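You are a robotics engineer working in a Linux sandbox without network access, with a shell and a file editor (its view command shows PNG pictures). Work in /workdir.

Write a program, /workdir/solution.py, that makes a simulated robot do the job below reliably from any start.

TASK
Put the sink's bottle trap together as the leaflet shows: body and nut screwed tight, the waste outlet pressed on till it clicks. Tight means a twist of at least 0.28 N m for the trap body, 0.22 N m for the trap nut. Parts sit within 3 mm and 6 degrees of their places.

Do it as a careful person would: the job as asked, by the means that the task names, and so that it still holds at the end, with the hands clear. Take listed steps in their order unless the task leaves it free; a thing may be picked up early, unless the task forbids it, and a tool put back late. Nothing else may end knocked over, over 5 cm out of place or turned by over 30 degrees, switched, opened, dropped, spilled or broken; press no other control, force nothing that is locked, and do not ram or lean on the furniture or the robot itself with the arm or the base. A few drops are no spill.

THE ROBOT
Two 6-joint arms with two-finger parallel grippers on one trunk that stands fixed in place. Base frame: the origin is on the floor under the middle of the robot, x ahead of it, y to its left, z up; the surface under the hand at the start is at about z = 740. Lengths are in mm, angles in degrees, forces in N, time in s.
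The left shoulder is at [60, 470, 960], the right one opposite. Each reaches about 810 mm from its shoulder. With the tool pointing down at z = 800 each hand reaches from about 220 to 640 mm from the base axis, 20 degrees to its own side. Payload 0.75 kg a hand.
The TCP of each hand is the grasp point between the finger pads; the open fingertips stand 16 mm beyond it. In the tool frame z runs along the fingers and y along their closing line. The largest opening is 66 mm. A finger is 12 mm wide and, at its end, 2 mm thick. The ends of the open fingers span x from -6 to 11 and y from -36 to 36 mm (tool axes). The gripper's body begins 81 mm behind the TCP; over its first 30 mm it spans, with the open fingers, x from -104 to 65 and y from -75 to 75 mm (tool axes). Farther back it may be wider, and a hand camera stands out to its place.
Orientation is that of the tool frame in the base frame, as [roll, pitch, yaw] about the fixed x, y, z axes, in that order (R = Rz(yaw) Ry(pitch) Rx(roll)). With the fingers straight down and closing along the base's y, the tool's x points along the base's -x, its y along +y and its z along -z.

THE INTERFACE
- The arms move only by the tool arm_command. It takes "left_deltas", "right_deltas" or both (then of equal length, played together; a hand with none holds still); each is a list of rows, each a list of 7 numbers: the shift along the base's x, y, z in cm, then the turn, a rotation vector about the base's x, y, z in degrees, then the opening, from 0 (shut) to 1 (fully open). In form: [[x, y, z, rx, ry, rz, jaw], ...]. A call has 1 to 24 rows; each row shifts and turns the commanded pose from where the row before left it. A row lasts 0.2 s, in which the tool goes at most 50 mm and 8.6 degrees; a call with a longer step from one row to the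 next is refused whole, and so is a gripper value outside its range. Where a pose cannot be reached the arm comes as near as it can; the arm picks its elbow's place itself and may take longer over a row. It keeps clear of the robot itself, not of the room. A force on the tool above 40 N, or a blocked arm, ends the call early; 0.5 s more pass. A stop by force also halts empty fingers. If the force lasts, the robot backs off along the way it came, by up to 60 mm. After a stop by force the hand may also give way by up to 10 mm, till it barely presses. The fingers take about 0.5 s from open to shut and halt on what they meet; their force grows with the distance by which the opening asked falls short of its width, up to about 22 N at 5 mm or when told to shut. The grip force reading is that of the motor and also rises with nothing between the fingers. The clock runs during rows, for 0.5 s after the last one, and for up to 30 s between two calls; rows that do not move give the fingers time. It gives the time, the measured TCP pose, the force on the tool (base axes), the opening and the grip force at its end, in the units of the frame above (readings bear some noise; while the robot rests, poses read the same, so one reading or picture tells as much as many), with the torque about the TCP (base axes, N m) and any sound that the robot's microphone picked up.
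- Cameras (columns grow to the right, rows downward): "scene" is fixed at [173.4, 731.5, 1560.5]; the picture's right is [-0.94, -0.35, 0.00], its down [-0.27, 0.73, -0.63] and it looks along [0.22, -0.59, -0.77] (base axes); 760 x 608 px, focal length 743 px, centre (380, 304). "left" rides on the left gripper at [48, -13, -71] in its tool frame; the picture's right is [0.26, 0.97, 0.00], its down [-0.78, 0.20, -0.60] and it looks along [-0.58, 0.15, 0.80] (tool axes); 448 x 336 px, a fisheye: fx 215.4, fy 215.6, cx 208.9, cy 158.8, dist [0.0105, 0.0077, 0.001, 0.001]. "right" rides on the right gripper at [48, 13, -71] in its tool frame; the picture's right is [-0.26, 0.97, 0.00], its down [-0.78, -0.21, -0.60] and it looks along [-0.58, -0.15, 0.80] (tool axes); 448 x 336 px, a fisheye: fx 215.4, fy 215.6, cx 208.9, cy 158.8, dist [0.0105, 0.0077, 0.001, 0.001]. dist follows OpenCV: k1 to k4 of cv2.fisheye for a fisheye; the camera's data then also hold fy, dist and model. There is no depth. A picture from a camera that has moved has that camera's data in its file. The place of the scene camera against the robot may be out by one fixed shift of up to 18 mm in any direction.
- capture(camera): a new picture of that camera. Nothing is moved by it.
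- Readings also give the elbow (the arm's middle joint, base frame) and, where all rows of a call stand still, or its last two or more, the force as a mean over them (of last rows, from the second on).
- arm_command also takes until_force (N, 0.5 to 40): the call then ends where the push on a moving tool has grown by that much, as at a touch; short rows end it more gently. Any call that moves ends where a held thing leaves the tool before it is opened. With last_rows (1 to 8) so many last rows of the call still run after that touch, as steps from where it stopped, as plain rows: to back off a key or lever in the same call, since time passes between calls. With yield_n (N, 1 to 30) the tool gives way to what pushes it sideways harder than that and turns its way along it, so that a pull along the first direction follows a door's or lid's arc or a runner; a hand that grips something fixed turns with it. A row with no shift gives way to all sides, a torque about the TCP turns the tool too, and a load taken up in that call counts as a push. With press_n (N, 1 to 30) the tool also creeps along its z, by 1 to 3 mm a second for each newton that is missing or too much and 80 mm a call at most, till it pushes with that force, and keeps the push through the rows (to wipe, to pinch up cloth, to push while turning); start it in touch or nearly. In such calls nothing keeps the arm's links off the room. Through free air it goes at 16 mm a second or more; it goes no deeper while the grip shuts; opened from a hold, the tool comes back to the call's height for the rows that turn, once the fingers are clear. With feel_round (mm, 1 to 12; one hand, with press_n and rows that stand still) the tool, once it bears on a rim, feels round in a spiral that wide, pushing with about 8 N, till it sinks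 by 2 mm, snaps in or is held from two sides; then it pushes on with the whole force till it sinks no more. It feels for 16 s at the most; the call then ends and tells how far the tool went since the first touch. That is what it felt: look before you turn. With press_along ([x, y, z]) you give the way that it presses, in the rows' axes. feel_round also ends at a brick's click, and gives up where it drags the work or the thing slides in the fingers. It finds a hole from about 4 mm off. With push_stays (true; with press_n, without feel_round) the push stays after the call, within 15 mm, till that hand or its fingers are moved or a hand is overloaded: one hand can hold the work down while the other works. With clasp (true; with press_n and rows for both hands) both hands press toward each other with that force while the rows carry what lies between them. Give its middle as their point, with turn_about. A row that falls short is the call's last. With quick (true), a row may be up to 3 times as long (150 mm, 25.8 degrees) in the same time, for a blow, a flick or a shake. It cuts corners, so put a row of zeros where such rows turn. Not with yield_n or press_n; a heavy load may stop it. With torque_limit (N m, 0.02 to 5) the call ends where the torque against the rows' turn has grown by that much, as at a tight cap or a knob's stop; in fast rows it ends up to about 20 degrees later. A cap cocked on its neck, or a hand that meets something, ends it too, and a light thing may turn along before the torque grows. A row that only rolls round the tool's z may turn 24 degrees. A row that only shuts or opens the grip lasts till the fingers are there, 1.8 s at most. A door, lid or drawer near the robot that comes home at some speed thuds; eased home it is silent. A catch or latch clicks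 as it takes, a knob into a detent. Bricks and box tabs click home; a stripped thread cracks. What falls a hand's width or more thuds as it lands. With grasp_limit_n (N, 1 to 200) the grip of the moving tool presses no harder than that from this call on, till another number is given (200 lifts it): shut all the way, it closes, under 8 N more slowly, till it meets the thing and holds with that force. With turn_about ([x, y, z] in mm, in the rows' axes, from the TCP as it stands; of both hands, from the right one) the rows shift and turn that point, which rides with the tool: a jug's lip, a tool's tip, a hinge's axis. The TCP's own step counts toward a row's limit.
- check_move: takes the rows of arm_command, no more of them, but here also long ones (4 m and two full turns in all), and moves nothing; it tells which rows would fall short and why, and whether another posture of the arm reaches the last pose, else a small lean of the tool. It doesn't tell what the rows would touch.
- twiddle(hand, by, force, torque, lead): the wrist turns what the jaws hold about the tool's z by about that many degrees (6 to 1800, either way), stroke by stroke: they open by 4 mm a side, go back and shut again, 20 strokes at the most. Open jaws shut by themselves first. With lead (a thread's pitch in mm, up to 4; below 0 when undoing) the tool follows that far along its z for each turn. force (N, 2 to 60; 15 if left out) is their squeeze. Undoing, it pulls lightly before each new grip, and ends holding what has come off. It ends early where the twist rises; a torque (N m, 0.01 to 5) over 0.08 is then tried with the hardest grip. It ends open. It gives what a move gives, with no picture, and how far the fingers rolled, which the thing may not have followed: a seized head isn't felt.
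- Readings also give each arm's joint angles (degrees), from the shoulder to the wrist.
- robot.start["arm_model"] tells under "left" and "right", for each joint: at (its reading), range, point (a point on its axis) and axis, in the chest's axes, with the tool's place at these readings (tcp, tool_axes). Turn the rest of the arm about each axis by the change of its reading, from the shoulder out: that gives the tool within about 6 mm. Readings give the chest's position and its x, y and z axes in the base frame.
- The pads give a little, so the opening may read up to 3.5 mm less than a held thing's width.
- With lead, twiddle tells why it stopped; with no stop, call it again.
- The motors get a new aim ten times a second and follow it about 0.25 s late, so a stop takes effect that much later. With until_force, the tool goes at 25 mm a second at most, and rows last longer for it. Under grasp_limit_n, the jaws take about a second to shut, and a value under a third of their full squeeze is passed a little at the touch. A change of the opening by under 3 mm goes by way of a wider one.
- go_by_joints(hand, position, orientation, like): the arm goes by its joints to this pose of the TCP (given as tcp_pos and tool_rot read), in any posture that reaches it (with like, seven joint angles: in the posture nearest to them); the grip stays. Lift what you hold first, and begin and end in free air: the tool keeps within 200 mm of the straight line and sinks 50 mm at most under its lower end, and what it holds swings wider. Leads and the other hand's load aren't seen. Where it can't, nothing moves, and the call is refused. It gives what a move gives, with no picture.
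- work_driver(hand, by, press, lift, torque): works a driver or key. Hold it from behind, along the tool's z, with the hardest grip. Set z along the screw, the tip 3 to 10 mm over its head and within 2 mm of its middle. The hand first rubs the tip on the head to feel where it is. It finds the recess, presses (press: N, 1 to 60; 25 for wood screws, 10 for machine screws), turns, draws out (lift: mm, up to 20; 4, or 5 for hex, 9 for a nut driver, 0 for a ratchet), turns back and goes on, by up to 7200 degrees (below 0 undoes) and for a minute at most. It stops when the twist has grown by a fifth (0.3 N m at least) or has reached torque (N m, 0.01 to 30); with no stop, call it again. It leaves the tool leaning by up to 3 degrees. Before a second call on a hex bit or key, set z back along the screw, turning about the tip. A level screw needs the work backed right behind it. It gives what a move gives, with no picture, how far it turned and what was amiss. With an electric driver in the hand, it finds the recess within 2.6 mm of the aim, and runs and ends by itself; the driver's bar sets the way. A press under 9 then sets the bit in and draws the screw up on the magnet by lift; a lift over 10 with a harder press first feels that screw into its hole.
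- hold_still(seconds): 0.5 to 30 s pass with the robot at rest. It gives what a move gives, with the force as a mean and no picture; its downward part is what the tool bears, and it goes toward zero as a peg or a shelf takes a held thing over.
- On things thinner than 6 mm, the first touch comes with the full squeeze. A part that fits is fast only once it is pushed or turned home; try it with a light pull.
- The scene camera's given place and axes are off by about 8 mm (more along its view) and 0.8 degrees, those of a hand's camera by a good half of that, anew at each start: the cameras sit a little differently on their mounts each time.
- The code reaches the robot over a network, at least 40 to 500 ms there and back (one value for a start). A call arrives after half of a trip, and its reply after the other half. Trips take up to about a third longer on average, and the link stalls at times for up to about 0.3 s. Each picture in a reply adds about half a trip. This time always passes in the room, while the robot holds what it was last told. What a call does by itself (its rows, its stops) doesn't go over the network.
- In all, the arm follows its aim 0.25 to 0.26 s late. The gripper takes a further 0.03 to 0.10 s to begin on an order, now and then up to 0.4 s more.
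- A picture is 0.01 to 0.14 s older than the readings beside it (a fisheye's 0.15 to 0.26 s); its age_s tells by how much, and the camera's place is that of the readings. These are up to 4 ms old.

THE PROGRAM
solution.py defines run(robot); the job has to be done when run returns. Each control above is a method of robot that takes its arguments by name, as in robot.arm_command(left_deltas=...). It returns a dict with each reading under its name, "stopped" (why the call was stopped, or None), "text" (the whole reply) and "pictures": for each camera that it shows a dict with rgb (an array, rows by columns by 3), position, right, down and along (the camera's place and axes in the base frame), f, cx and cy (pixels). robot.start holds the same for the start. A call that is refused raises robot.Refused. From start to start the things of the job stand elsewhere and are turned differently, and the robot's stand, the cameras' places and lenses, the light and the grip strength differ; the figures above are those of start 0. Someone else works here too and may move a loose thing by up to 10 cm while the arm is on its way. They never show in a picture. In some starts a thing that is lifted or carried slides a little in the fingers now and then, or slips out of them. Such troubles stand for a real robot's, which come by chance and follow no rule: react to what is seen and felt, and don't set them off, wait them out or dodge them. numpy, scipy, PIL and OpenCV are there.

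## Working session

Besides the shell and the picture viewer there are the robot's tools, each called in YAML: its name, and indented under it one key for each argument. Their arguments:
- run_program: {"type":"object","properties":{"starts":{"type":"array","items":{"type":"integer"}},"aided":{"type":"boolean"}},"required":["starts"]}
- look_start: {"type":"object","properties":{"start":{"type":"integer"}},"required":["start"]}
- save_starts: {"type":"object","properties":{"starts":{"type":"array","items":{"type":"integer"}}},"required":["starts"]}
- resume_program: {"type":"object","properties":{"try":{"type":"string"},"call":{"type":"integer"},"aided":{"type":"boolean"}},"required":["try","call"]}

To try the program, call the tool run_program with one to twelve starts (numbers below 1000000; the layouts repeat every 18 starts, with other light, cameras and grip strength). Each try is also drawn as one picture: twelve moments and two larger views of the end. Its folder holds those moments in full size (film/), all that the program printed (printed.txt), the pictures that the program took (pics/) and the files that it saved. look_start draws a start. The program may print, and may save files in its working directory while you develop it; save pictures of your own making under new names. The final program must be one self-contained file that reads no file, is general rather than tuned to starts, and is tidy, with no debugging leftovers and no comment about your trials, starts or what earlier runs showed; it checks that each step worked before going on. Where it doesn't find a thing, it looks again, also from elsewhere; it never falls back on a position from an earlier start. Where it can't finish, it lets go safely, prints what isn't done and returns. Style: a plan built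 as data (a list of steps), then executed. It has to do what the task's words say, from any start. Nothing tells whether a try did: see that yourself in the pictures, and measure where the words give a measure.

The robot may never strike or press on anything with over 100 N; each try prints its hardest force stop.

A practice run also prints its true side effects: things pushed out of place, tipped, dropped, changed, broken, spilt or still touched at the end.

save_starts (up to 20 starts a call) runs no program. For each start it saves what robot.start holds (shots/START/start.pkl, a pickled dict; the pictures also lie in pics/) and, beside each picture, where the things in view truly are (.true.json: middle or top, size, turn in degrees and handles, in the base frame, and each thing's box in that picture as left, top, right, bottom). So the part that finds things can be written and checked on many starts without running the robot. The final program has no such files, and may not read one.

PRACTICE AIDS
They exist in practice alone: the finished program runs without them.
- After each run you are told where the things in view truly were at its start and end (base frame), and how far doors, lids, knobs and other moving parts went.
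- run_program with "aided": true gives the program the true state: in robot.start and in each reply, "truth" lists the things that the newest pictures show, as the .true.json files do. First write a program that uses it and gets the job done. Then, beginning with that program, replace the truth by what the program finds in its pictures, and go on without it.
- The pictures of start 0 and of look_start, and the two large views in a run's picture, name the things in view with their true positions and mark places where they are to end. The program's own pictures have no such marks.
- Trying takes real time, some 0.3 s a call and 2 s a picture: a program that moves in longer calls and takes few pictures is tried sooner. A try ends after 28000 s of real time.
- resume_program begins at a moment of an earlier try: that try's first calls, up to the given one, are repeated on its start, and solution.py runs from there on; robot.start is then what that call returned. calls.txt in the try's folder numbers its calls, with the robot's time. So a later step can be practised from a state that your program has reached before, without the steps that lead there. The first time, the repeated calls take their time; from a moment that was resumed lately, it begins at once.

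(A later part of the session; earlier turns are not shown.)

run_program:
  starts: [18,19,21,23,25,26,28,29,30,31,34,35]
  aided: true

```text
start 18: the program ran to its end; ended at 55 s after 29 calls; force stops 0; side effects: none; picture: runs/017_start18/film.png
truly, at the start (base frame, mm): trap cup middle [391.0, 164.0, 773.0], turned -10.0 degrees; black trap seal middle [328.0, 378.0, 754.0], turned -81.0 degrees; inlet pipe middle [531.0, 203.0, 790.0], turned 147.0 degrees; red washer middle [274.0, 160.0, 744.0], turned -125.0 degrees; waste sieve middle [518.0, 131.0, 758.0], turned 79.0 degrees; trap body middle [450.0, 327.0, 786.0], turned 83.0 degrees; trap nut middle [331.0, -172.0, 752.0], turned 65.0 degrees; waste outlet middle [322.0, 17.0, 765.0], turned -52.0 degrees; blue tray middle [408.0, -25.0, 746.0], turned -90.0 degrees; blue tray middle [397.0, 353.0, 746.0], turned -81.0 degrees; bottle trap leaflet middle [678.0, 355.0, 873.0], turned -88.0 degrees
truly, at the end (base frame, mm): trap cup middle [391.0, 164.0, 773.0], turned -10.0 degrees; black trap seal middle [328.0, 378.0, 754.0], turned -81.0 degrees; inlet pipe middle [531.0, 203.0, 790.0], turned 147.0 degrees; red washer middle [274.0, 160.0, 744.0], turned -125.0 degrees; waste sieve middle [518.0, 131.0, 758.0], turned 79.0 degrees; trap body middle [450.0, 327.0, 786.0], turned 83.0 degrees; trap nut middle [331.0, -172.0, 752.0], turned 65.0 degrees; waste outlet middle [322.0, 17.0, 765.0], turned -52.0 degrees; blue tray middle [397.0, 353.0, 746.0], turned -81.0 degrees; bottle trap leaflet middle [678.0, 355.0, 873.0], turned -88.0 degrees

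start 19: the program ran to its end; ended at 52 s after 29 calls; force stops 0; side effects: none; picture: runs/017_start19/film.png
truly, at the start (base frame, mm): trap cup middle [533.0, 184.0, 773.0], turned -43.0 degrees; black trap seal middle [417.0, 397.0, 754.0], turned -90.0 degrees; inlet pipe middle [381.0, -7.0, 794.0], turned 24.0 degrees; red washer middle [446.0, 150.0, 744.0], turned 102.0 degrees; waste sieve middle [313.0, 151.0, 758.0], turned 167.0 degrees; trap body middle [530.0, 389.0, 786.0], turned -29.0 degrees; trap nut middle [405.0, -157.0, 752.0], turned -154.0 degrees; waste outlet middle [538.0, -178.0, 761.0], turned -175.0 degrees; blue tray middle [458.0, -25.0, 746.0], turned -90.0 degrees; blue tray middle [482.0, 363.0, 746.0], turned -90.0 degrees
truly, at the end (base frame, mm): trap cup middle [533.0, 184.0, 773.0], turned -43.0 degrees; black trap seal middle [417.0, 397.0, 754.0], turned -90.0 degrees; inlet pipe middle [381.0, -7.0, 794.0], turned 24.0 degrees; red washer middle [446.0, 150.0, 744.0], turned 102.0 degrees; waste sieve middle [313.0, 151.0, 758.0], turned 167.0 degrees; trap body middle [530.0, 389.0, 786.0], turned -29.0 degrees; trap nut middle [405.0, -157.0, 752.0], turned -154.0 degrees; waste outlet middle [538.0, -178.0, 761.0], turned -175.0 degrees; blue tray middle [482.0, 363.0, 746.0], turned -90.0 degrees

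start 21: the program ran to its end; ended at 49 s after 29 calls; force stops 0; side effects: none; picture: runs/017_start21/film.png
truly, at the start (base frame, mm): trap cup middle [482.0, 104.0, 773.0], turned -96.0 degrees; black trap seal middle [393.0, 350.0, 754.0], turned -90.0 degrees; inlet pipe middle [427.0, -183.0, 790.0], turned 120.0 degrees; red washer middle [343.0, 431.0, 744.0], turned 163.0 degrees; waste sieve middle [529.0, -210.0, 758.0], turned -111.0 degrees; trap body middle [385.0, 98.0, 782.0], turned 59.0 degrees; trap nut middle [552.0, -44.0, 756.0], turned 101.0 degrees; waste outlet middle [579.0, 46.0, 761.0], turned -105.0 degrees; blue tray middle [458.0, 315.0, 746.0], turned -90.0 degrees; blue tray middle [458.0, -75.0, 746.0], turned -90.0 degrees; bottle trap leaflet middle [754.0, 258.0, 873.0], turned -96.0 degrees
truly, at the end (base frame, mm): trap cup middle [482.0, 104.0, 773.0], turned -96.0 degrees; black trap seal middle [393.0, 350.0, 754.0], turned -90.0 degrees; inlet pipe middle [427.0, -183.0, 790.0], turned 120.0 degrees; red washer middle [343.0, 431.0, 744.0], turned 163.0 degrees; waste sieve middle [529.0, -210.0, 758.0], turned -111.0 degrees; trap body middle [385.0, 98.0, 782.0], turned 59.0 degrees; waste outlet middle [579.0, 46.0, 761.0], turned -105.0 degrees; blue tray middle [458.0, 315.0, 746.0], turned -90.0 degrees; blue tray middle [458.0, -75.0, 746.0], turned -90.0 degrees

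start 23: the program ran to its end; ended at 50 s after 29 calls; force stops 0; side effects: none; picture: runs/017_start23/film.png
truly, at the start (base frame, mm): trap cup middle [432.0, 115.0, 773.0], turned 38.0 degrees; black trap seal middle [349.0, 396.0, 754.0], turned -83.0 degrees; inlet pipe middle [449.0, -57.0, 794.0], turned -59.0 degrees; red washer middle [336.0, 138.0, 744.0], turned -15.0 degrees; waste sieve middle [536.0, 182.0, 758.0], turned -159.0 degrees; trap body middle [369.0, 306.0, 786.0], turned 166.0 degrees; trap nut middle [380.0, -85.0, 756.0], turned -168.0 degrees; waste outlet middle [553.0, -36.0, 761.0], turned -108.0 degrees; blue tray middle [408.0, -70.0, 746.0], turned -76.0 degrees; blue tray middle [418.0, 370.0, 746.0], turned -83.0 degrees
truly, at the end (base frame, mm): trap cup middle [432.0, 115.0, 773.0], turned 38.0 degrees; black trap seal middle [349.0, 396.0, 754.0], turned -83.0 degrees; red washer middle [336.0, 138.0, 744.0], turned -15.0 degrees; waste sieve middle [536.0, 182.0, 758.0], turned -159.0 degrees; trap body middle [369.0, 306.0, 786.0], turned 166.0 degrees; trap nut middle [380.0, -85.0, 756.0], turned -168.0 degrees; waste outlet middle [553.0, -36.0, 761.0], turned -108.0 degrees; blue tray middle [418.0, 370.0, 746.0], turned -83.0 degrees; blue tray middle [408.0, -70.0, 746.0], turned -76.0 degrees; bottle trap leaflet middle [698.0, 295.0, 873.0], turned -95.0 degrees

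start 25: the program ran to its end; ended at 58 s after 29 calls; force stops 0; side effects: none; picture: runs/017_start25/film.png
truly, at the start (base frame, mm): trap cup middle [296.0, 178.0, 773.0], turned 90.0 degrees; black trap seal middle [260.0, 400.0, 754.0], turned -83.0 degrees; inlet pipe middle [455.0, 187.0, 790.0], turned 140.0 degrees; red washer middle [318.0, 321.0, 748.0], turned -104.0 degrees; waste sieve middle [405.0, 115.0, 758.0], turned 129.0 degrees; trap body middle [359.0, 500.0, 782.0], turned -135.0 degrees; trap nut middle [527.0, 24.0, 752.0], turned 100.0 degrees; waste outlet middle [444.0, -146.0, 761.0], turned 6.0 degrees; blue tray middle [329.0, 373.0, 746.0], turned -83.0 degrees; blue tray middle [358.0, -25.0, 746.0], turned -90.0 degrees; bottle trap leaflet middle [661.0, 312.0, 873.0], turned -106.0 degrees
truly, at the end (base frame, mm): trap cup middle [296.0, 178.0, 773.0], turned 90.0 degrees; black trap seal middle [260.0, 400.0, 754.0], turned -83.0 degrees; inlet pipe middle [455.0, 187.0, 790.0], turned 140.0 degrees; red washer middle [318.0, 321.0, 748.0], turned -104.0 degrees; waste sieve middle [405.0, 115.0, 758.0], turned 129.0 degrees; trap body middle [359.0, 500.0, 782.0], turned -135.0 degrees; trap nut middle [527.0, 24.0, 752.0], turned 100.0 degrees; waste outlet middle [444.0, -146.0, 761.0], turned 6.0 degrees; blue tray middle [329.0, 373.0, 746.0], turned -83.0 degrees; bottle trap leaflet middle [661.0, 312.0, 873.0], turned -106.0 degrees; blue tray middle [358.0, -25.0, 746.0], turned -90.0 degrees

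start 26: the program ran to its end; ended at 49 s after 29 calls; force stops 0; side effects: none; picture: runs/017_start26/film.png
truly, at the start (base frame, mm): trap cup middle [463.0, 209.0, 773.0], turned -28.0 degrees; black trap seal middle [266.0, 414.0, 754.0], turned -94.0 degrees; inlet pipe middle [372.0, 234.0, 790.0], turned -29.0 degrees; red washer middle [405.0, 107.0, 744.0], turned 162.0 degrees; waste sieve middle [345.0, -8.0, 762.0], turned -29.0 degrees; trap body middle [376.0, 320.0, 786.0], turned 173.0 degrees; trap nut middle [310.0, 87.0, 752.0], turned 108.0 degrees; waste outlet middle [506.0, -116.0, 761.0], turned -4.0 degrees; blue tray middle [358.0, -25.0, 746.0], turned -90.0 degrees; blue tray middle [329.0, 375.0, 746.0], turned -94.0 degrees; bottle trap leaflet middle [646.0, 311.0, 873.0], turned -92.0 degrees
truly, at the end (base frame, mm): trap cup middle [463.0, 209.0, 773.0], turned -28.0 degrees; black trap seal middle [266.0, 414.0, 754.0], turned -94.0 degrees; inlet pipe middle [372.0, 234.0, 790.0], turned -29.0 degrees; red washer middle [405.0, 107.0, 744.0], turned 162.0 degrees; waste sieve middle [345.0, -8.0, 762.0], turned -29.0 degrees; trap body middle [376.0, 320.0, 786.0], turned 173.0 degrees; trap nut middle [310.0, 87.0, 752.0], turned 108.0 degrees; waste outlet middle [506.0, -116.0, 761.0], turned -4.0 degrees; blue tray middle [329.0, 375.0, 746.0], turned -94.0 degrees; bottle trap leaflet middle [646.0, 311.0, 873.0], turned -92.0 degrees; blue tray middle [358.0, -25.0, 746.0], turned -90.0 degrees

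start 28: the program ran to its end; ended at 51 s after 29 calls; force stops 0; side effects: none; picture: runs/017_start28/film.png
truly, at the start (base frame, mm): trap cup middle [523.0, 5.0, 773.0], turned 81.0 degrees; black trap seal middle [337.0, 316.0, 754.0], turned -88.0 degrees; inlet pipe middle [302.0, 27.0, 790.0], turned 137.0 degrees; red washer middle [516.0, 146.0, 744.0], turned -91.0 degrees; waste sieve middle [389.0, 28.0, 758.0], turned -137.0 degrees; trap body middle [443.0, 346.0, 786.0], turned 2.0 degrees; trap nut middle [357.0, 109.0, 752.0], turned -123.0 degrees; waste outlet middle [570.0, -106.0, 761.0], turned 43.0 degrees; blue tray middle [403.0, 283.0, 746.0], turned -88.0 degrees; blue tray middle [347.0, -145.0, 746.0], turned -96.0 degrees; bottle trap leaflet middle [717.0, 203.0, 873.0], turned -88.0 degrees
truly, at the end (base frame, mm): trap cup middle [523.0, 5.0, 773.0], turned 81.0 degrees; black trap seal middle [337.0, 316.0, 754.0], turned -88.0 degrees; inlet pipe middle [302.0, 27.0, 790.0], turned 137.0 degrees; red washer middle [516.0, 146.0, 744.0], turned -91.0 degrees; waste sieve middle [389.0, 28.0, 758.0], turned -137.0 degrees; trap body middle [443.0, 346.0, 786.0], turned 2.0 degrees; trap nut middle [357.0, 109.0, 752.0], turned -123.0 degrees; blue tray middle [403.0, 283.0, 746.0], turned -88.0 degrees; blue tray middle [347.0, -145.0, 746.0], turned -96.0 degrees

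start 29: the program ran to its end; ended at 57 s after 29 calls; force stops 0; side effects: none; picture: runs/017_start29/film.png
truly, at the start (base frame, mm): trap cup middle [595.0, 206.0, 773.0], turned -126.0 degrees; black trap seal middle [450.0, 434.0, 754.0], turned -94.0 degrees; inlet pipe middle [451.0, -58.0, 794.0], turned 131.0 degrees; red washer middle [428.0, 246.0, 744.0], turned 168.0 degrees; waste sieve middle [385.0, 132.0, 758.0], turned 103.0 degrees; trap body middle [600.0, 432.0, 786.0], turned -19.0 degrees; trap nut middle [461.0, -171.0, 752.0], turned 34.0 degrees; waste outlet middle [523.0, -51.0, 765.0], turned 91.0 degrees; blue tray middle [512.0, 395.0, 746.0], turned -94.0 degrees; blue tray middle [518.0, -22.0, 746.0], turned -90.0 degrees; bottle trap leaflet middle [816.0, 312.0, 873.0], turned -87.0 degrees
truly, at the end (base frame, mm): trap cup middle [595.0, 206.0, 773.0], turned -126.0 degrees; black trap seal middle [450.0, 434.0, 754.0], turned -94.0 degrees; inlet pipe middle [451.0, -58.0, 794.0], turned 131.0 degrees; red washer middle [428.0, 246.0, 744.0], turned 168.0 degrees; waste sieve middle [385.0, 132.0, 758.0], turned 103.0 degrees; trap body middle [600.0, 432.0, 786.0], turned -19.0 degrees; waste outlet middle [523.0, -51.0, 765.0], turned 91.0 degrees; blue tray middle [512.0, 395.0, 746.0], turned -94.0 degrees

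start 30: the program ran to its end; ended at 50 s after 29 calls; force stops 0; side effects: none; picture: runs/017_start30/film.png
truly, at the start (base frame, mm): trap cup middle [512.0, 49.0, 773.0], turned 14.0 degrees; black trap seal middle [366.0, 317.0, 754.0], turned -96.0 degrees; inlet pipe middle [555.0, -107.0, 790.0], turned 172.0 degrees; red washer middle [304.0, 118.0, 744.0], turned -44.0 degrees; waste sieve middle [424.0, -79.0, 762.0], turned -180.0 degrees; trap body middle [401.0, 96.0, 782.0], turned 43.0 degrees; trap nut middle [283.0, 14.0, 752.0], turned 72.0 degrees; waste outlet middle [527.0, -283.0, 761.0], turned 81.0 degrees; blue tray middle [408.0, -125.0, 746.0], turned -90.0 degrees; blue tray middle [427.0, 275.0, 746.0], turned -96.0 degrees
truly, at the end (base frame, mm): trap cup middle [512.0, 49.0, 773.0], turned 14.0 degrees; black trap seal middle [366.0, 317.0, 754.0], turned -96.0 degrees; inlet pipe middle [555.0, -107.0, 790.0], turned 172.0 degrees; red washer middle [304.0, 118.0, 744.0], turned -44.0 degrees; waste sieve middle [424.0, -79.0, 762.0], turned -180.0 degrees; trap body middle [401.0, 96.0, 782.0], turned 43.0 degrees; trap nut middle [283.0, 14.0, 752.0], turned 72.0 degrees; waste outlet middle [527.0, -283.0, 761.0], turned 81.0 degrees; blue tray middle [427.0, 275.0, 746.0], turned -96.0 degrees; blue tray middle [408.0, -125.0, 746.0], turned -90.0 degrees

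start 31: the program ran to its end; ended at 57 s after 29 calls; force stops 0; side effects: none; picture: runs/017_start31/film.png
truly, at the start (base frame, mm): trap cup middle [396.0, 90.0, 773.0], turned 177.0 degrees; black trap seal middle [284.0, 345.0, 754.0], turned -88.0 degrees; inlet pipe middle [443.0, -189.0, 790.0], turned -138.0 degrees; red washer middle [234.0, 153.0, 744.0], turned 23.0 degrees; waste sieve middle [301.0, 43.0, 758.0], turned -135.0 degrees; trap body middle [400.0, 299.0, 786.0], turned 100.0 degrees; trap nut middle [475.0, 127.0, 752.0], turned -169.0 degrees; waste outlet middle [333.0, -204.0, 761.0], turned 87.0 degrees; blue tray middle [358.0, -75.0, 746.0], turned -90.0 degrees; blue tray middle [351.0, 312.0, 746.0], turned -88.0 degrees
truly, at the end (base frame, mm): trap cup middle [396.0, 90.0, 773.0], turned 177.0 degrees; black trap seal middle [284.0, 345.0, 754.0], turned -88.0 degrees; inlet pipe middle [443.0, -189.0, 790.0], turned -138.0 degrees; red washer middle [234.0, 153.0, 744.0], turned 23.0 degrees; waste sieve middle [301.0, 43.0, 758.0], turned -135.0 degrees; trap body middle [400.0, 299.0, 786.0], turned 100.0 degrees; trap nut middle [475.0, 127.0, 752.0], turned -169.0 degrees; waste outlet middle [333.0, -204.0, 761.0], turned 87.0 degrees; blue tray middle [351.0, 312.0, 746.0], turned -88.0 degrees; blue tray middle [358.0, -75.0, 746.0], turned -90.0 degrees; bottle trap leaflet middle [654.0, 253.0, 873.0], turned -90.0 degrees

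start 34: the program ran to its end; ended at 59 s after 29 calls; force stops 0; side effects: none; picture: runs/017_start34/film.png
truly, at the start (base frame, mm): trap cup middle [327.0, 172.0, 773.0], turned -84.0 degrees; black trap seal middle [402.0, 371.0, 754.0], turned -94.0 degrees; inlet pipe middle [540.0, 77.0, 790.0], turned -17.0 degrees; red washer middle [337.0, 61.0, 744.0], turned -107.0 degrees; waste sieve middle [425.0, -60.0, 762.0], turned 112.0 degrees; trap body middle [455.0, 120.0, 782.0], turned -74.0 degrees; trap nut middle [462.0, -231.0, 752.0], turned -74.0 degrees; waste outlet middle [555.0, 151.0, 761.0], turned -100.0 degrees; blue tray middle [453.0, -78.0, 746.0], turned -91.0 degrees; blue tray middle [464.0, 332.0, 746.0], turned -94.0 degrees
truly, at the end (base frame, mm): trap cup middle [327.0, 172.0, 773.0], turned -84.0 degrees; black trap seal middle [402.0, 371.0, 754.0], turned -94.0 degrees; inlet pipe middle [540.0, 77.0, 790.0], turned -17.0 degrees; red washer middle [337.0, 61.0, 744.0], turned -107.0 degrees; waste sieve middle [425.0, -60.0, 762.0], turned 112.0 degrees; trap body middle [455.0, 120.0, 782.0], turned -74.0 degrees; trap nut middle [462.0, -231.0, 752.0], turned -74.0 degrees; waste outlet middle [555.0, 151.0, 761.0], turned -100.0 degrees; blue tray middle [464.0, 332.0, 746.0], turned -94.0 degrees; blue tray middle [453.0, -78.0, 746.0], turned -91.0 degrees

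start 35: the program ran to its end; ended at 50 s after 29 calls; force stops 0; side effects: none; picture: runs/017_start35/film.png
truly, at the start (base frame, mm): trap cup middle [491.0, 200.0, 773.0], turned 139.0 degrees; black trap seal middle [356.0, 432.0, 754.0], turned -93.0 degrees; inlet pipe middle [575.0, -33.0, 790.0], turned 118.0 degrees; red washer middle [346.0, 241.0, 744.0], turned -63.0 degrees; waste sieve middle [291.0, 145.0, 758.0], turned 154.0 degrees; trap body middle [459.0, 446.0, 786.0], turned 86.0 degrees; trap nut middle [423.0, -189.0, 752.0], turned 116.0 degrees; waste outlet middle [397.0, 156.0, 761.0], turned -78.0 degrees; blue tray middle [419.0, 393.0, 746.0], turned -93.0 degrees; blue tray middle [408.0, -25.0, 746.0], turned -90.0 degrees; bottle trap leaflet middle [706.0, 287.0, 873.0], turned -102.0 degrees
truly, at the end (base frame, mm): trap cup middle [491.0, 200.0, 773.0], turned 139.0 degrees; black trap seal middle [356.0, 432.0, 754.0], turned -93.0 degrees; inlet pipe middle [575.0, -33.0, 790.0], turned 118.0 degrees; red washer middle [346.0, 241.0, 744.0], turned -63.0 degrees; waste sieve middle [291.0, 145.0, 758.0], turned 154.0 degrees; trap body middle [459.0, 446.0, 786.0], turned 86.0 degrees; waste outlet middle [397.0, 156.0, 761.0], turned -78.0 degrees; blue tray middle [419.0, 393.0, 746.0], turned -93.0 degrees; bottle trap leaflet middle [706.0, 287.0, 873.0], turned -102.0 degrees
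```

```bash
cd /workdir && ls -la . src dev runs | head -150
```

```text
.:
total 56
drwxr-xr-x 11 agent agent 4096 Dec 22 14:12 .
drwxr-xr-x 22 root  root  4096 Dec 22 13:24 ..
drwxr-xr-x  3 agent agent 4096 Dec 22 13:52 build
drwxr-xr-x  3 agent agent 4096 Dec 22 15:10 dev
drwxr-xr-x  2 agent agent 4096 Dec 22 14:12 old
drwxr-xr-x  2 agent agent 4096 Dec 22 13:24 pics
drwxr-xr-x 38 agent agent 4096 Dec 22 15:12 runs
drwxr-xr-x 20 agent agent 4096 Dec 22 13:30 shots
-rw-r--r--  1 agent agent  871 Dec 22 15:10 solution.py
drwxr-xr-x  2 agent agent 4096 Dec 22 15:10 src
drwxr-xr-x  3 agent agent 4096 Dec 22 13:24 start0
drwxr-xr-x  2 agent agent 4096 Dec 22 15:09 view

dev:
total 76068
drwxr-xr-x  3 agent agent     4096 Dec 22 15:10 .
drwxr-xr-x 11 agent agent     4096 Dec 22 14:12 ..
drwxr-xr-x  2 agent agent     4096 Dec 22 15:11 __pycache__
-rw-r--r--  1 agent agent     3360 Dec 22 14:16 ba2.py
-rw-r--r--  1 agent agent      182 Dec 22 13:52 build.py
-rw-r--r--  1 agent agent     9256 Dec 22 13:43 core.py
-rw-r--r--  1 agent agent 77805536 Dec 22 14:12 data.pkl
-rw-r--r--  1 agent agent    12115 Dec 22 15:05 exp.py
-rw-r--r--  1 agent agent     2302 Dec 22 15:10 hooks.py
-rw-r--r--  1 agent agent      924 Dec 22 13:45 kin.py
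-rw-r--r--  1 agent agent      360 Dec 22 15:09 layouts.py
-rw-r--r--  1 agent agent      597 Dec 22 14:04 ld.py
-rw-r--r--  1 agent agent     2514 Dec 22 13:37 lib0.py
-rw-r--r--  1 agent agent      792 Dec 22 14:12 mkdata.py
-rw-r--r--  1 agent agent     1102 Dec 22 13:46 plot.py
-rw-r--r--  1 agent agent      905 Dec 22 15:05 replay.py
-rw-r--r--  1 agent agent      720 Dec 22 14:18 t5.py
-rw-r--r--  1 agent agent      971 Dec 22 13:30 tile.py

runs:
total 152
drwxr-xr-x 38 agent agent 4096 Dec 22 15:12 .
drwxr-xr-x 11 agent agent 4096 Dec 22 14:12 ..
drwxr-xr-x  3 agent agent 4096 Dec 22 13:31 002_start10
drwxr-xr-x  4 agent agent 4096 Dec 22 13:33 003_start0
drwxr-xr-x  4 agent agent 4096 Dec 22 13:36 004_start0
drwxr-xr-x  4 agent agent 4096 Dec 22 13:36 004_start14
drwxr-xr-x  4 agent agent 4096 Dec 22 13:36 004_start4
drwxr-xr-x  4 agent agent 4096 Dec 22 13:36 004_start9
drwxr-xr-x  4 agent agent 4096 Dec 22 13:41 005_start2
drwxr-xr-x  4 agent agent 4096 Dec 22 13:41 005_start7
drwxr-xr-x  4 agent agent 4096 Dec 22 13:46 006_start2
drwxr-xr-x  4 agent agent 4096 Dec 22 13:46 006_start5
drwxr-xr-x  4 agent agent 4096 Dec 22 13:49 007_start5
drwxr-xr-x  4 agent agent 4096 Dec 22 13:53 008_start14
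drwxr-xr-x  4 agent agent 4096 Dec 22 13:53 008_start2
drwxr-xr-x  4 agent agent 4096 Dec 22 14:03 009_start14
drwxr-xr-x  4 agent agent 4096 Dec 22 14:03 009_start2
drwxr-xr-x  4 agent agent 4096 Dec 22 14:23 010_start14
drwxr-xr-x  4 agent agent 4096 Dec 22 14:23 010_start32
drwxr-xr-x  4 agent agent 4096 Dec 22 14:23 010_start50
drwxr-xr-x  4 agent agent 4096 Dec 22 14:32 011_start14
drwxr-xr-x  4 agent agent 4096 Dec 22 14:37 012_start14
drwxr-xr-x  4 agent agent 4096 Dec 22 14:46 013_start14
drwxr-xr-x  4 agent agent 4096 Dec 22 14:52 014_start14
drwxr-xr-x  4 agent agent 4096 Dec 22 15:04 015_start14
drwxr-xr-x  3 agent agent 4096 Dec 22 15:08 016_start14
drwxr-xr-x  4 agent agent 4096 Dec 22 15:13 017_start18
drwxr-xr-x  4 agent agent 4096 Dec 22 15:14 017_start19
drwxr-xr-x  4 agent agent 4096 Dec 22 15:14 017_start21
drwxr-xr-x  4 agent agent 4096 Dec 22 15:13 017_start23
drwxr-xr-x  4 agent agent 4096 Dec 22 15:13 017_start25
drwxr-xr-x  4 agent agent 4096 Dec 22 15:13 017_start26
drwxr-xr-x  4 agent agent 4096 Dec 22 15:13 017_start28
drwxr-xr-x  4 agent agent 4096 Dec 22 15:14 017_start29
drwxr-xr-x  4 agent agent 4096 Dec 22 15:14 017_start30
drwxr-xr-x  4 agent agent 4096 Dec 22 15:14 017_start31
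drwxr-xr-x  4 agent agent 4096 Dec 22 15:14 017_start34
drwxr-xr-x  4 agent agent 4096 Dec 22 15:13 017_start35

src:
total 48
drwxr-xr-x  2 agent agent  4096 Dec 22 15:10 .
drwxr-xr-x 11 agent agent  4096 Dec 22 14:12 ..
-rw-r--r--  1 agent agent   376 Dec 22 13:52 00_head.py
-rw-r--r--  1 agent agent  2135 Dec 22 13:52 10_geometry.py
-rw-r--r--  1 agent agent  7932 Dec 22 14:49 20_arm.py
-rw-r--r--  1 agent agent  4045 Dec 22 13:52 30_shapes.py
-rw-r--r--  1 agent agent  2166 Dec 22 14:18 31_profiles.py
-rw-r--r--  1 agent agent 11638 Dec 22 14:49 40_vision.py
-rw-r--r--  1 agent agent  1623 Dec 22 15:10 50_rig.py
```

```bash
cd /workdir && wc -l src/* && cat src/00_head.py src/10_geometry.py src/20_arm.py
```

```text
   14 src/00_head.py
   74 src/10_geometry.py
  161 src/20_arm.py
   81 src/30_shapes.py
   25 src/31_profiles.py
  229 src/40_vision.py
   41 src/50_rig.py
  625 total
"""Assembles the sink's bottle trap with two arms, guided by the hand cameras.

Lengths are in mm and angles in degrees; poses are 4 x 4 matrices in the base frame.
"""
from collections import namedtuple
from dataclasses import dataclass

import cv2
import numpy as np
from scipy.spatial.transform import Rotation


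class Failed(Exception):
    """A step did not work out."""
# ---------------------------------------------------------------- geometry

UP = np.array([0.0, 0.0, 1.0])
norm = np.linalg.norm
inv = np.linalg.inv


def unit(v):
    return v / np.maximum(norm(v, axis=-1, keepdims=True), 1e-9)


def turn(x=0.0, y=0.0, z=0.0):
    """The pose that turns by a rotation vector."""
    pose = np.eye(4)
    pose[:3, :3] = cv2.Rodrigues(np.radians([float(x), y, z]))[0]
    return pose


def shift(x=0.0, y=0.0, z=0.0):
    pose = np.eye(4)
    pose[:3, 3] = x, y, z
    return pose


def turn_of(pose):
    return Rotation.from_matrix(pose[:3, :3]).as_rotvec(degrees=True)


def apply(pose, points):
    return np.asarray(points, float) @ pose[:3, :3].T + pose[:3, 3]


def on_axis(pose, height):
    return pose[:3, 3] + height * pose[:3, 2]


def nudged(pose, change, pivot):
    """The pose turned by change[:3] about a point, then shifted by change[3:]."""
    move = turn(*change[:3])
    move[:3, 3] = pivot - move[:3, :3] @ pivot + change[3:]
    return move @ pose


def swing(a, b):
    """The smallest rotation vector that takes direction a to direction b."""
    axis = np.cross(a, b)
    return unit(axis) * np.degrees(np.arctan2(norm(axis), a @ b))


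def bearing(v):
    return np.degrees(np.arctan2(v[1], v[0]))


def wrap(angle):
    return (angle + 180.0) % 360.0 - 180.0


def tool_pose(point, heading, tilt=0.0):
    """Fingers down, their closing line level and across the heading, tips tilted toward it."""
    return shift(*point) @ turn(z=heading) @ turn(y=180.0 - tilt)


def solve(residuals, x, spread, scale, rounds=2):
    """Robust least squares for x, which is expected within spread of zero.

    residuals(x) gives errors and their weights. Returns x and its information matrix.
    """
    for _ in range(rounds):
        r, weight = residuals(x)
        slopes = np.stack([(residuals(x + 0.01 * e)[0] - r) / 0.01 for e in np.eye(len(x))], 1)
        weight = weight / (1 + (r / scale) ** 2)
        info = slopes.T @ (slopes * weight[:, None]) + np.diag(spread ** -2.0)
        x = x - np.linalg.solve(info, slopes.T @ (r * weight) + x / spread ** 2)
    return x, info
# ---------------------------------------------------------------- the arms

UPPER_ARM = np.array([59.55, 0.0, 300.0])
FOREARM, HAND = 300.0, 199.75
JOINT_LOW = np.array([-170, -95, 24, -80, -100, -170])
JOINT_HIGH = np.array([170, 66, 170, 80, 122, 170])
JOINT_PLAY = np.array([0.22, 0.78, 0.42, 0.14, 0.2, 0.32])
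JOINT_SAG = np.array([0.0, -0.7, -0.35, 0.0, -0.1, 0.0])
MAX_OPENING = 66.0
TIPS = np.array([2.5, 0.0, 16.0])


class Arm:
    """One arm, steered in joint space so that the play of each joint can be taken up."""

    def __init__(self, rig, side):
        self.rig, self.side = rig, side
        start = rig.robot.start
        model = start["arm_model"][side]
        self.shoulder = np.add(model["point"][1], start["chest position"])
        self.sense = np.sign(model["axis"][0][2])
        self.offset = np.zeros(6)
        self.sag = JOINT_SAG.copy()
        self.opening = MAX_OPENING
        self.mount = None
        self.read(start)
        self.aim = self.joints + self.sag

    def read(self, reply):
        side = self.side
        self.reading = shift(*reply[side + "_tcp_pos"])
        self.reading[:3, :3] = Rotation.from_euler("xyz", reply[side + "_tool_rot"], degrees=True).as_matrix()
        angles = np.delete(reply[side + "_joint angles"], 2)
        self.joints = angles + 0.7 * np.clip(self.inverse(self.reading) - angles, -0.15, 0.15)
        self.width = reply[side + "_gripper_width"]
        self.force = np.array(reply.get(side + "_mean force", reply[side + "_force"]))
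        self.moment = np.array(reply[side + "_moment"])

    def links(self, q):
        """The frames of the upper arm, the forearm and the tool."""
        s = self.sense
        upper = shift(*self.shoulder) @ turn(z=s * q[0]) @ turn(y=q[1])
        fore = upper @ shift(*UPPER_ARM) @ turn(y=q[2]) @ turn(z=s * q[3])
        return upper, fore, fore @ shift(z=FOREARM) @ turn(y=q[4]) @ turn(z=s * q[5]) @ shift(z=HAND)

    def forward(self, q):
        return self.links(q)[2]

    def inverse(self, pose):
        wrist = on_axis(pose, -HAND) - self.shoulder
        d, a, b = norm(wrist), norm(UPPER_ARM), FOREARM
        lean = np.degrees(np.arccos(wrist[2] / d) - np.arccos(np.clip((d * d + a * a - b * b) / (2 * d * a), -1, 1)))
        bend = np.degrees(np.arccos(np.clip((d * d - a * a - b * b) / (2 * a * b), -1, 1)))
        crook = np.degrees(np.arctan2(UPPER_ARM[0], UPPER_ARM[2]))
        rest = (turn(z=bearing(wrist)) @ turn(y=lean + bend)).T @ pose
        roll = wrap(2 * bearing(rest[:, 2])) / 2
        rest = turn(z=-roll) @ rest
        pitch, spin = bearing((rest[2, 2], rest[0, 2])), bearing((rest[1, 1], rest[1, 0]))
        s = self.sense
        return np.array([s * bearing(wrist), lean - crook, bend + crook, s * roll, pitch, s * spin])

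    def jacobian(self, q, point):
        """Turn (rows 0-2) and shift (rows 3-5) of a point on the tool for a degree of each joint."""
        upper, fore, tool = self.links(q)
        s, wrist = self.sense, on_axis(fore, FOREARM)
        axes = np.array([s * UP, upper[:3, 1], upper[:3, 1], s * fore[:3, 2], fore[:3, 1], s * tool[:3, 2]])
        through = np.array([self.shoulder, self.shoulder, fore[:3, 3], wrist, wrist, wrist])
        return np.vstack([axes.T, np.radians(np.cross(axes, point - through)).T])

    @property
    def pose(self):
        """Where the tool is, with the calibrated joint offsets."""
        return self.forward(self.joints + self.offset)

    def joints_for(self, pose):
        return self.inverse(pose) - self.offset

    def slack(self, pose):
        """How many degrees the joints keep from their ends at this pose."""
        q = self.joints_for(pose)
        return min((q - JOINT_LOW).min(), (JOINT_HIGH - q).min())

    def heading_to(self, point):
        return bearing(point[:2] - self.shoulder[:2])

    def play(self, q):
        reach = norm(self.forward(q)[:2, 3] - self.shoulder[:2])
        return JOINT_PLAY * [1, np.clip(reach / 490, 0.5, 1.2), 1, 1, 1, 1]

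    def send(self, aims):
        """Commands these joint aims, one row each."""
        poses = [self.forward(q) for q in (self.aim, *aims)]
        rows = [[*((b[:3, 3] - a[:3, 3]) / 10).tolist(), *turn_of(b @ inv(a)).tolist(),
                 float(self.opening / MAX_OPENING)] for a, b in zip(poses, poses[1:])]
        for first in range(0, len(rows), 24):
            reply = self.rig.call("arm_command", **{self.side + "_deltas": rows[first:first + 24]})
            if reply["stopped"] or "out of reach" in reply["text"]:
                self.aim = self.joints + self.sag
                raise Failed(f"the {self.side} arm stopped short: {reply['stopped'] or 'out of reach'}")
        self.aim = np.array(aims[-1])

    def follow(self, path, step=35.0, learn=True):
        """Leads the joints along a path; each aim runs ahead of its joint by that joint's play."""
        start = before = self.joints
        lead, aims = self.aim - before, [self.aim]
        way = np.zeros(6)
        for q in path:
            moving = np.abs(q - before) > 0.12
            way = np.where(moving, np.sign(q - before), way)
            before = np.where(moving, q, before)
            lead = np.where(moving, self.sag + way * self.play(q), lead)
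            a, b = self.forward(aims[-1]), self.forward(q + lead)
            count = int(max(norm(b[:3, 3] - a[:3, 3]) / step, norm(turn_of(b @ inv(a))) / 8.0)) + 1
            aims.extend(np.linspace(aims[-1], q + lead, count + 1)[1:])
        self.send(aims[1:] + aims[-1:])
        if learn:
            seen = self.aim - self.joints - way * self.play(self.joints)
            self.sag += 0.4 * (seen - self.sag) * (np.abs(self.joints - start) > 1.0)

    def line(self, goal, step=30.0, learn=True):
        """Moves the tool straight to a pose, by about step mm a row."""
        now = self.pose
        change = np.r_[turn_of(goal @ inv(now)), goal[:3, 3] - now[:3, 3]]
        count = int(max(norm(change[3:]) / step, norm(change[:3]) / 6.5)) + 1
        self.follow([self.joints_for(nudged(now, change * (k + 1) / count, now[:3, 3])) for k in range(count)],
                    45.0, learn)

    def settle(self, goal, point=TIPS, within=(0.5, 1.0, 1.0), tries=10):
        """Creeps to a pose till a point of the tool is within (sideways, height, angle) of it."""
        side, height, angle = within
        weight = 1 / np.array([angle, angle, 3 * angle, side, side, height])
        for attempt in range(tries + 1):
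            now = self.pose
            at = apply(now, point)
            miss = weight * np.r_[turn_of(goal @ inv(now)), apply(goal, point) - at]
            if max(norm(miss[:3]), norm(miss[3:5]), abs(miss[5])) <= 1:
                return True
            if attempt == tries:
                return False
            slopes = weight[:, None] * self.jacobian(self.joints + self.offset, at)
            change = self.fewest_joints(slopes, miss)
            way, play = np.sign(change), self.play(self.joints)
            lead = np.clip(way * (self.aim - self.joints - self.sag), play - 0.12, play + 0.7)
            aim = np.where(way != 0, self.joints + self.sag + way * lead + 0.85 * change, self.aim)
            self.send([(self.aim + aim) / 2, aim])

    @staticmethod
    def fewest_joints(slopes, miss):
        """A joint change that removes the miss and leaves alone the joints that hardly help."""
        best = (np.inf, None)
        for choice in range(1, 64):
            used = (choice >> np.arange(6)) & 1
            part = slopes * used
            change = np.linalg.solve(part.T @ part + 0.1 * np.eye(6), part.T @ miss) * used
            cost = norm(part @ change - miss) ** 2 + 0.1 * norm(change) ** 2 + 0.12 * used.sum()
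            best = min(best, (cost, change), key=lambda option: option[0])
        return best[1]

    def set_jaws(self, opening):
        self.opening = min(opening, MAX_OPENING)
        self.send([self.aim] * 2)
```

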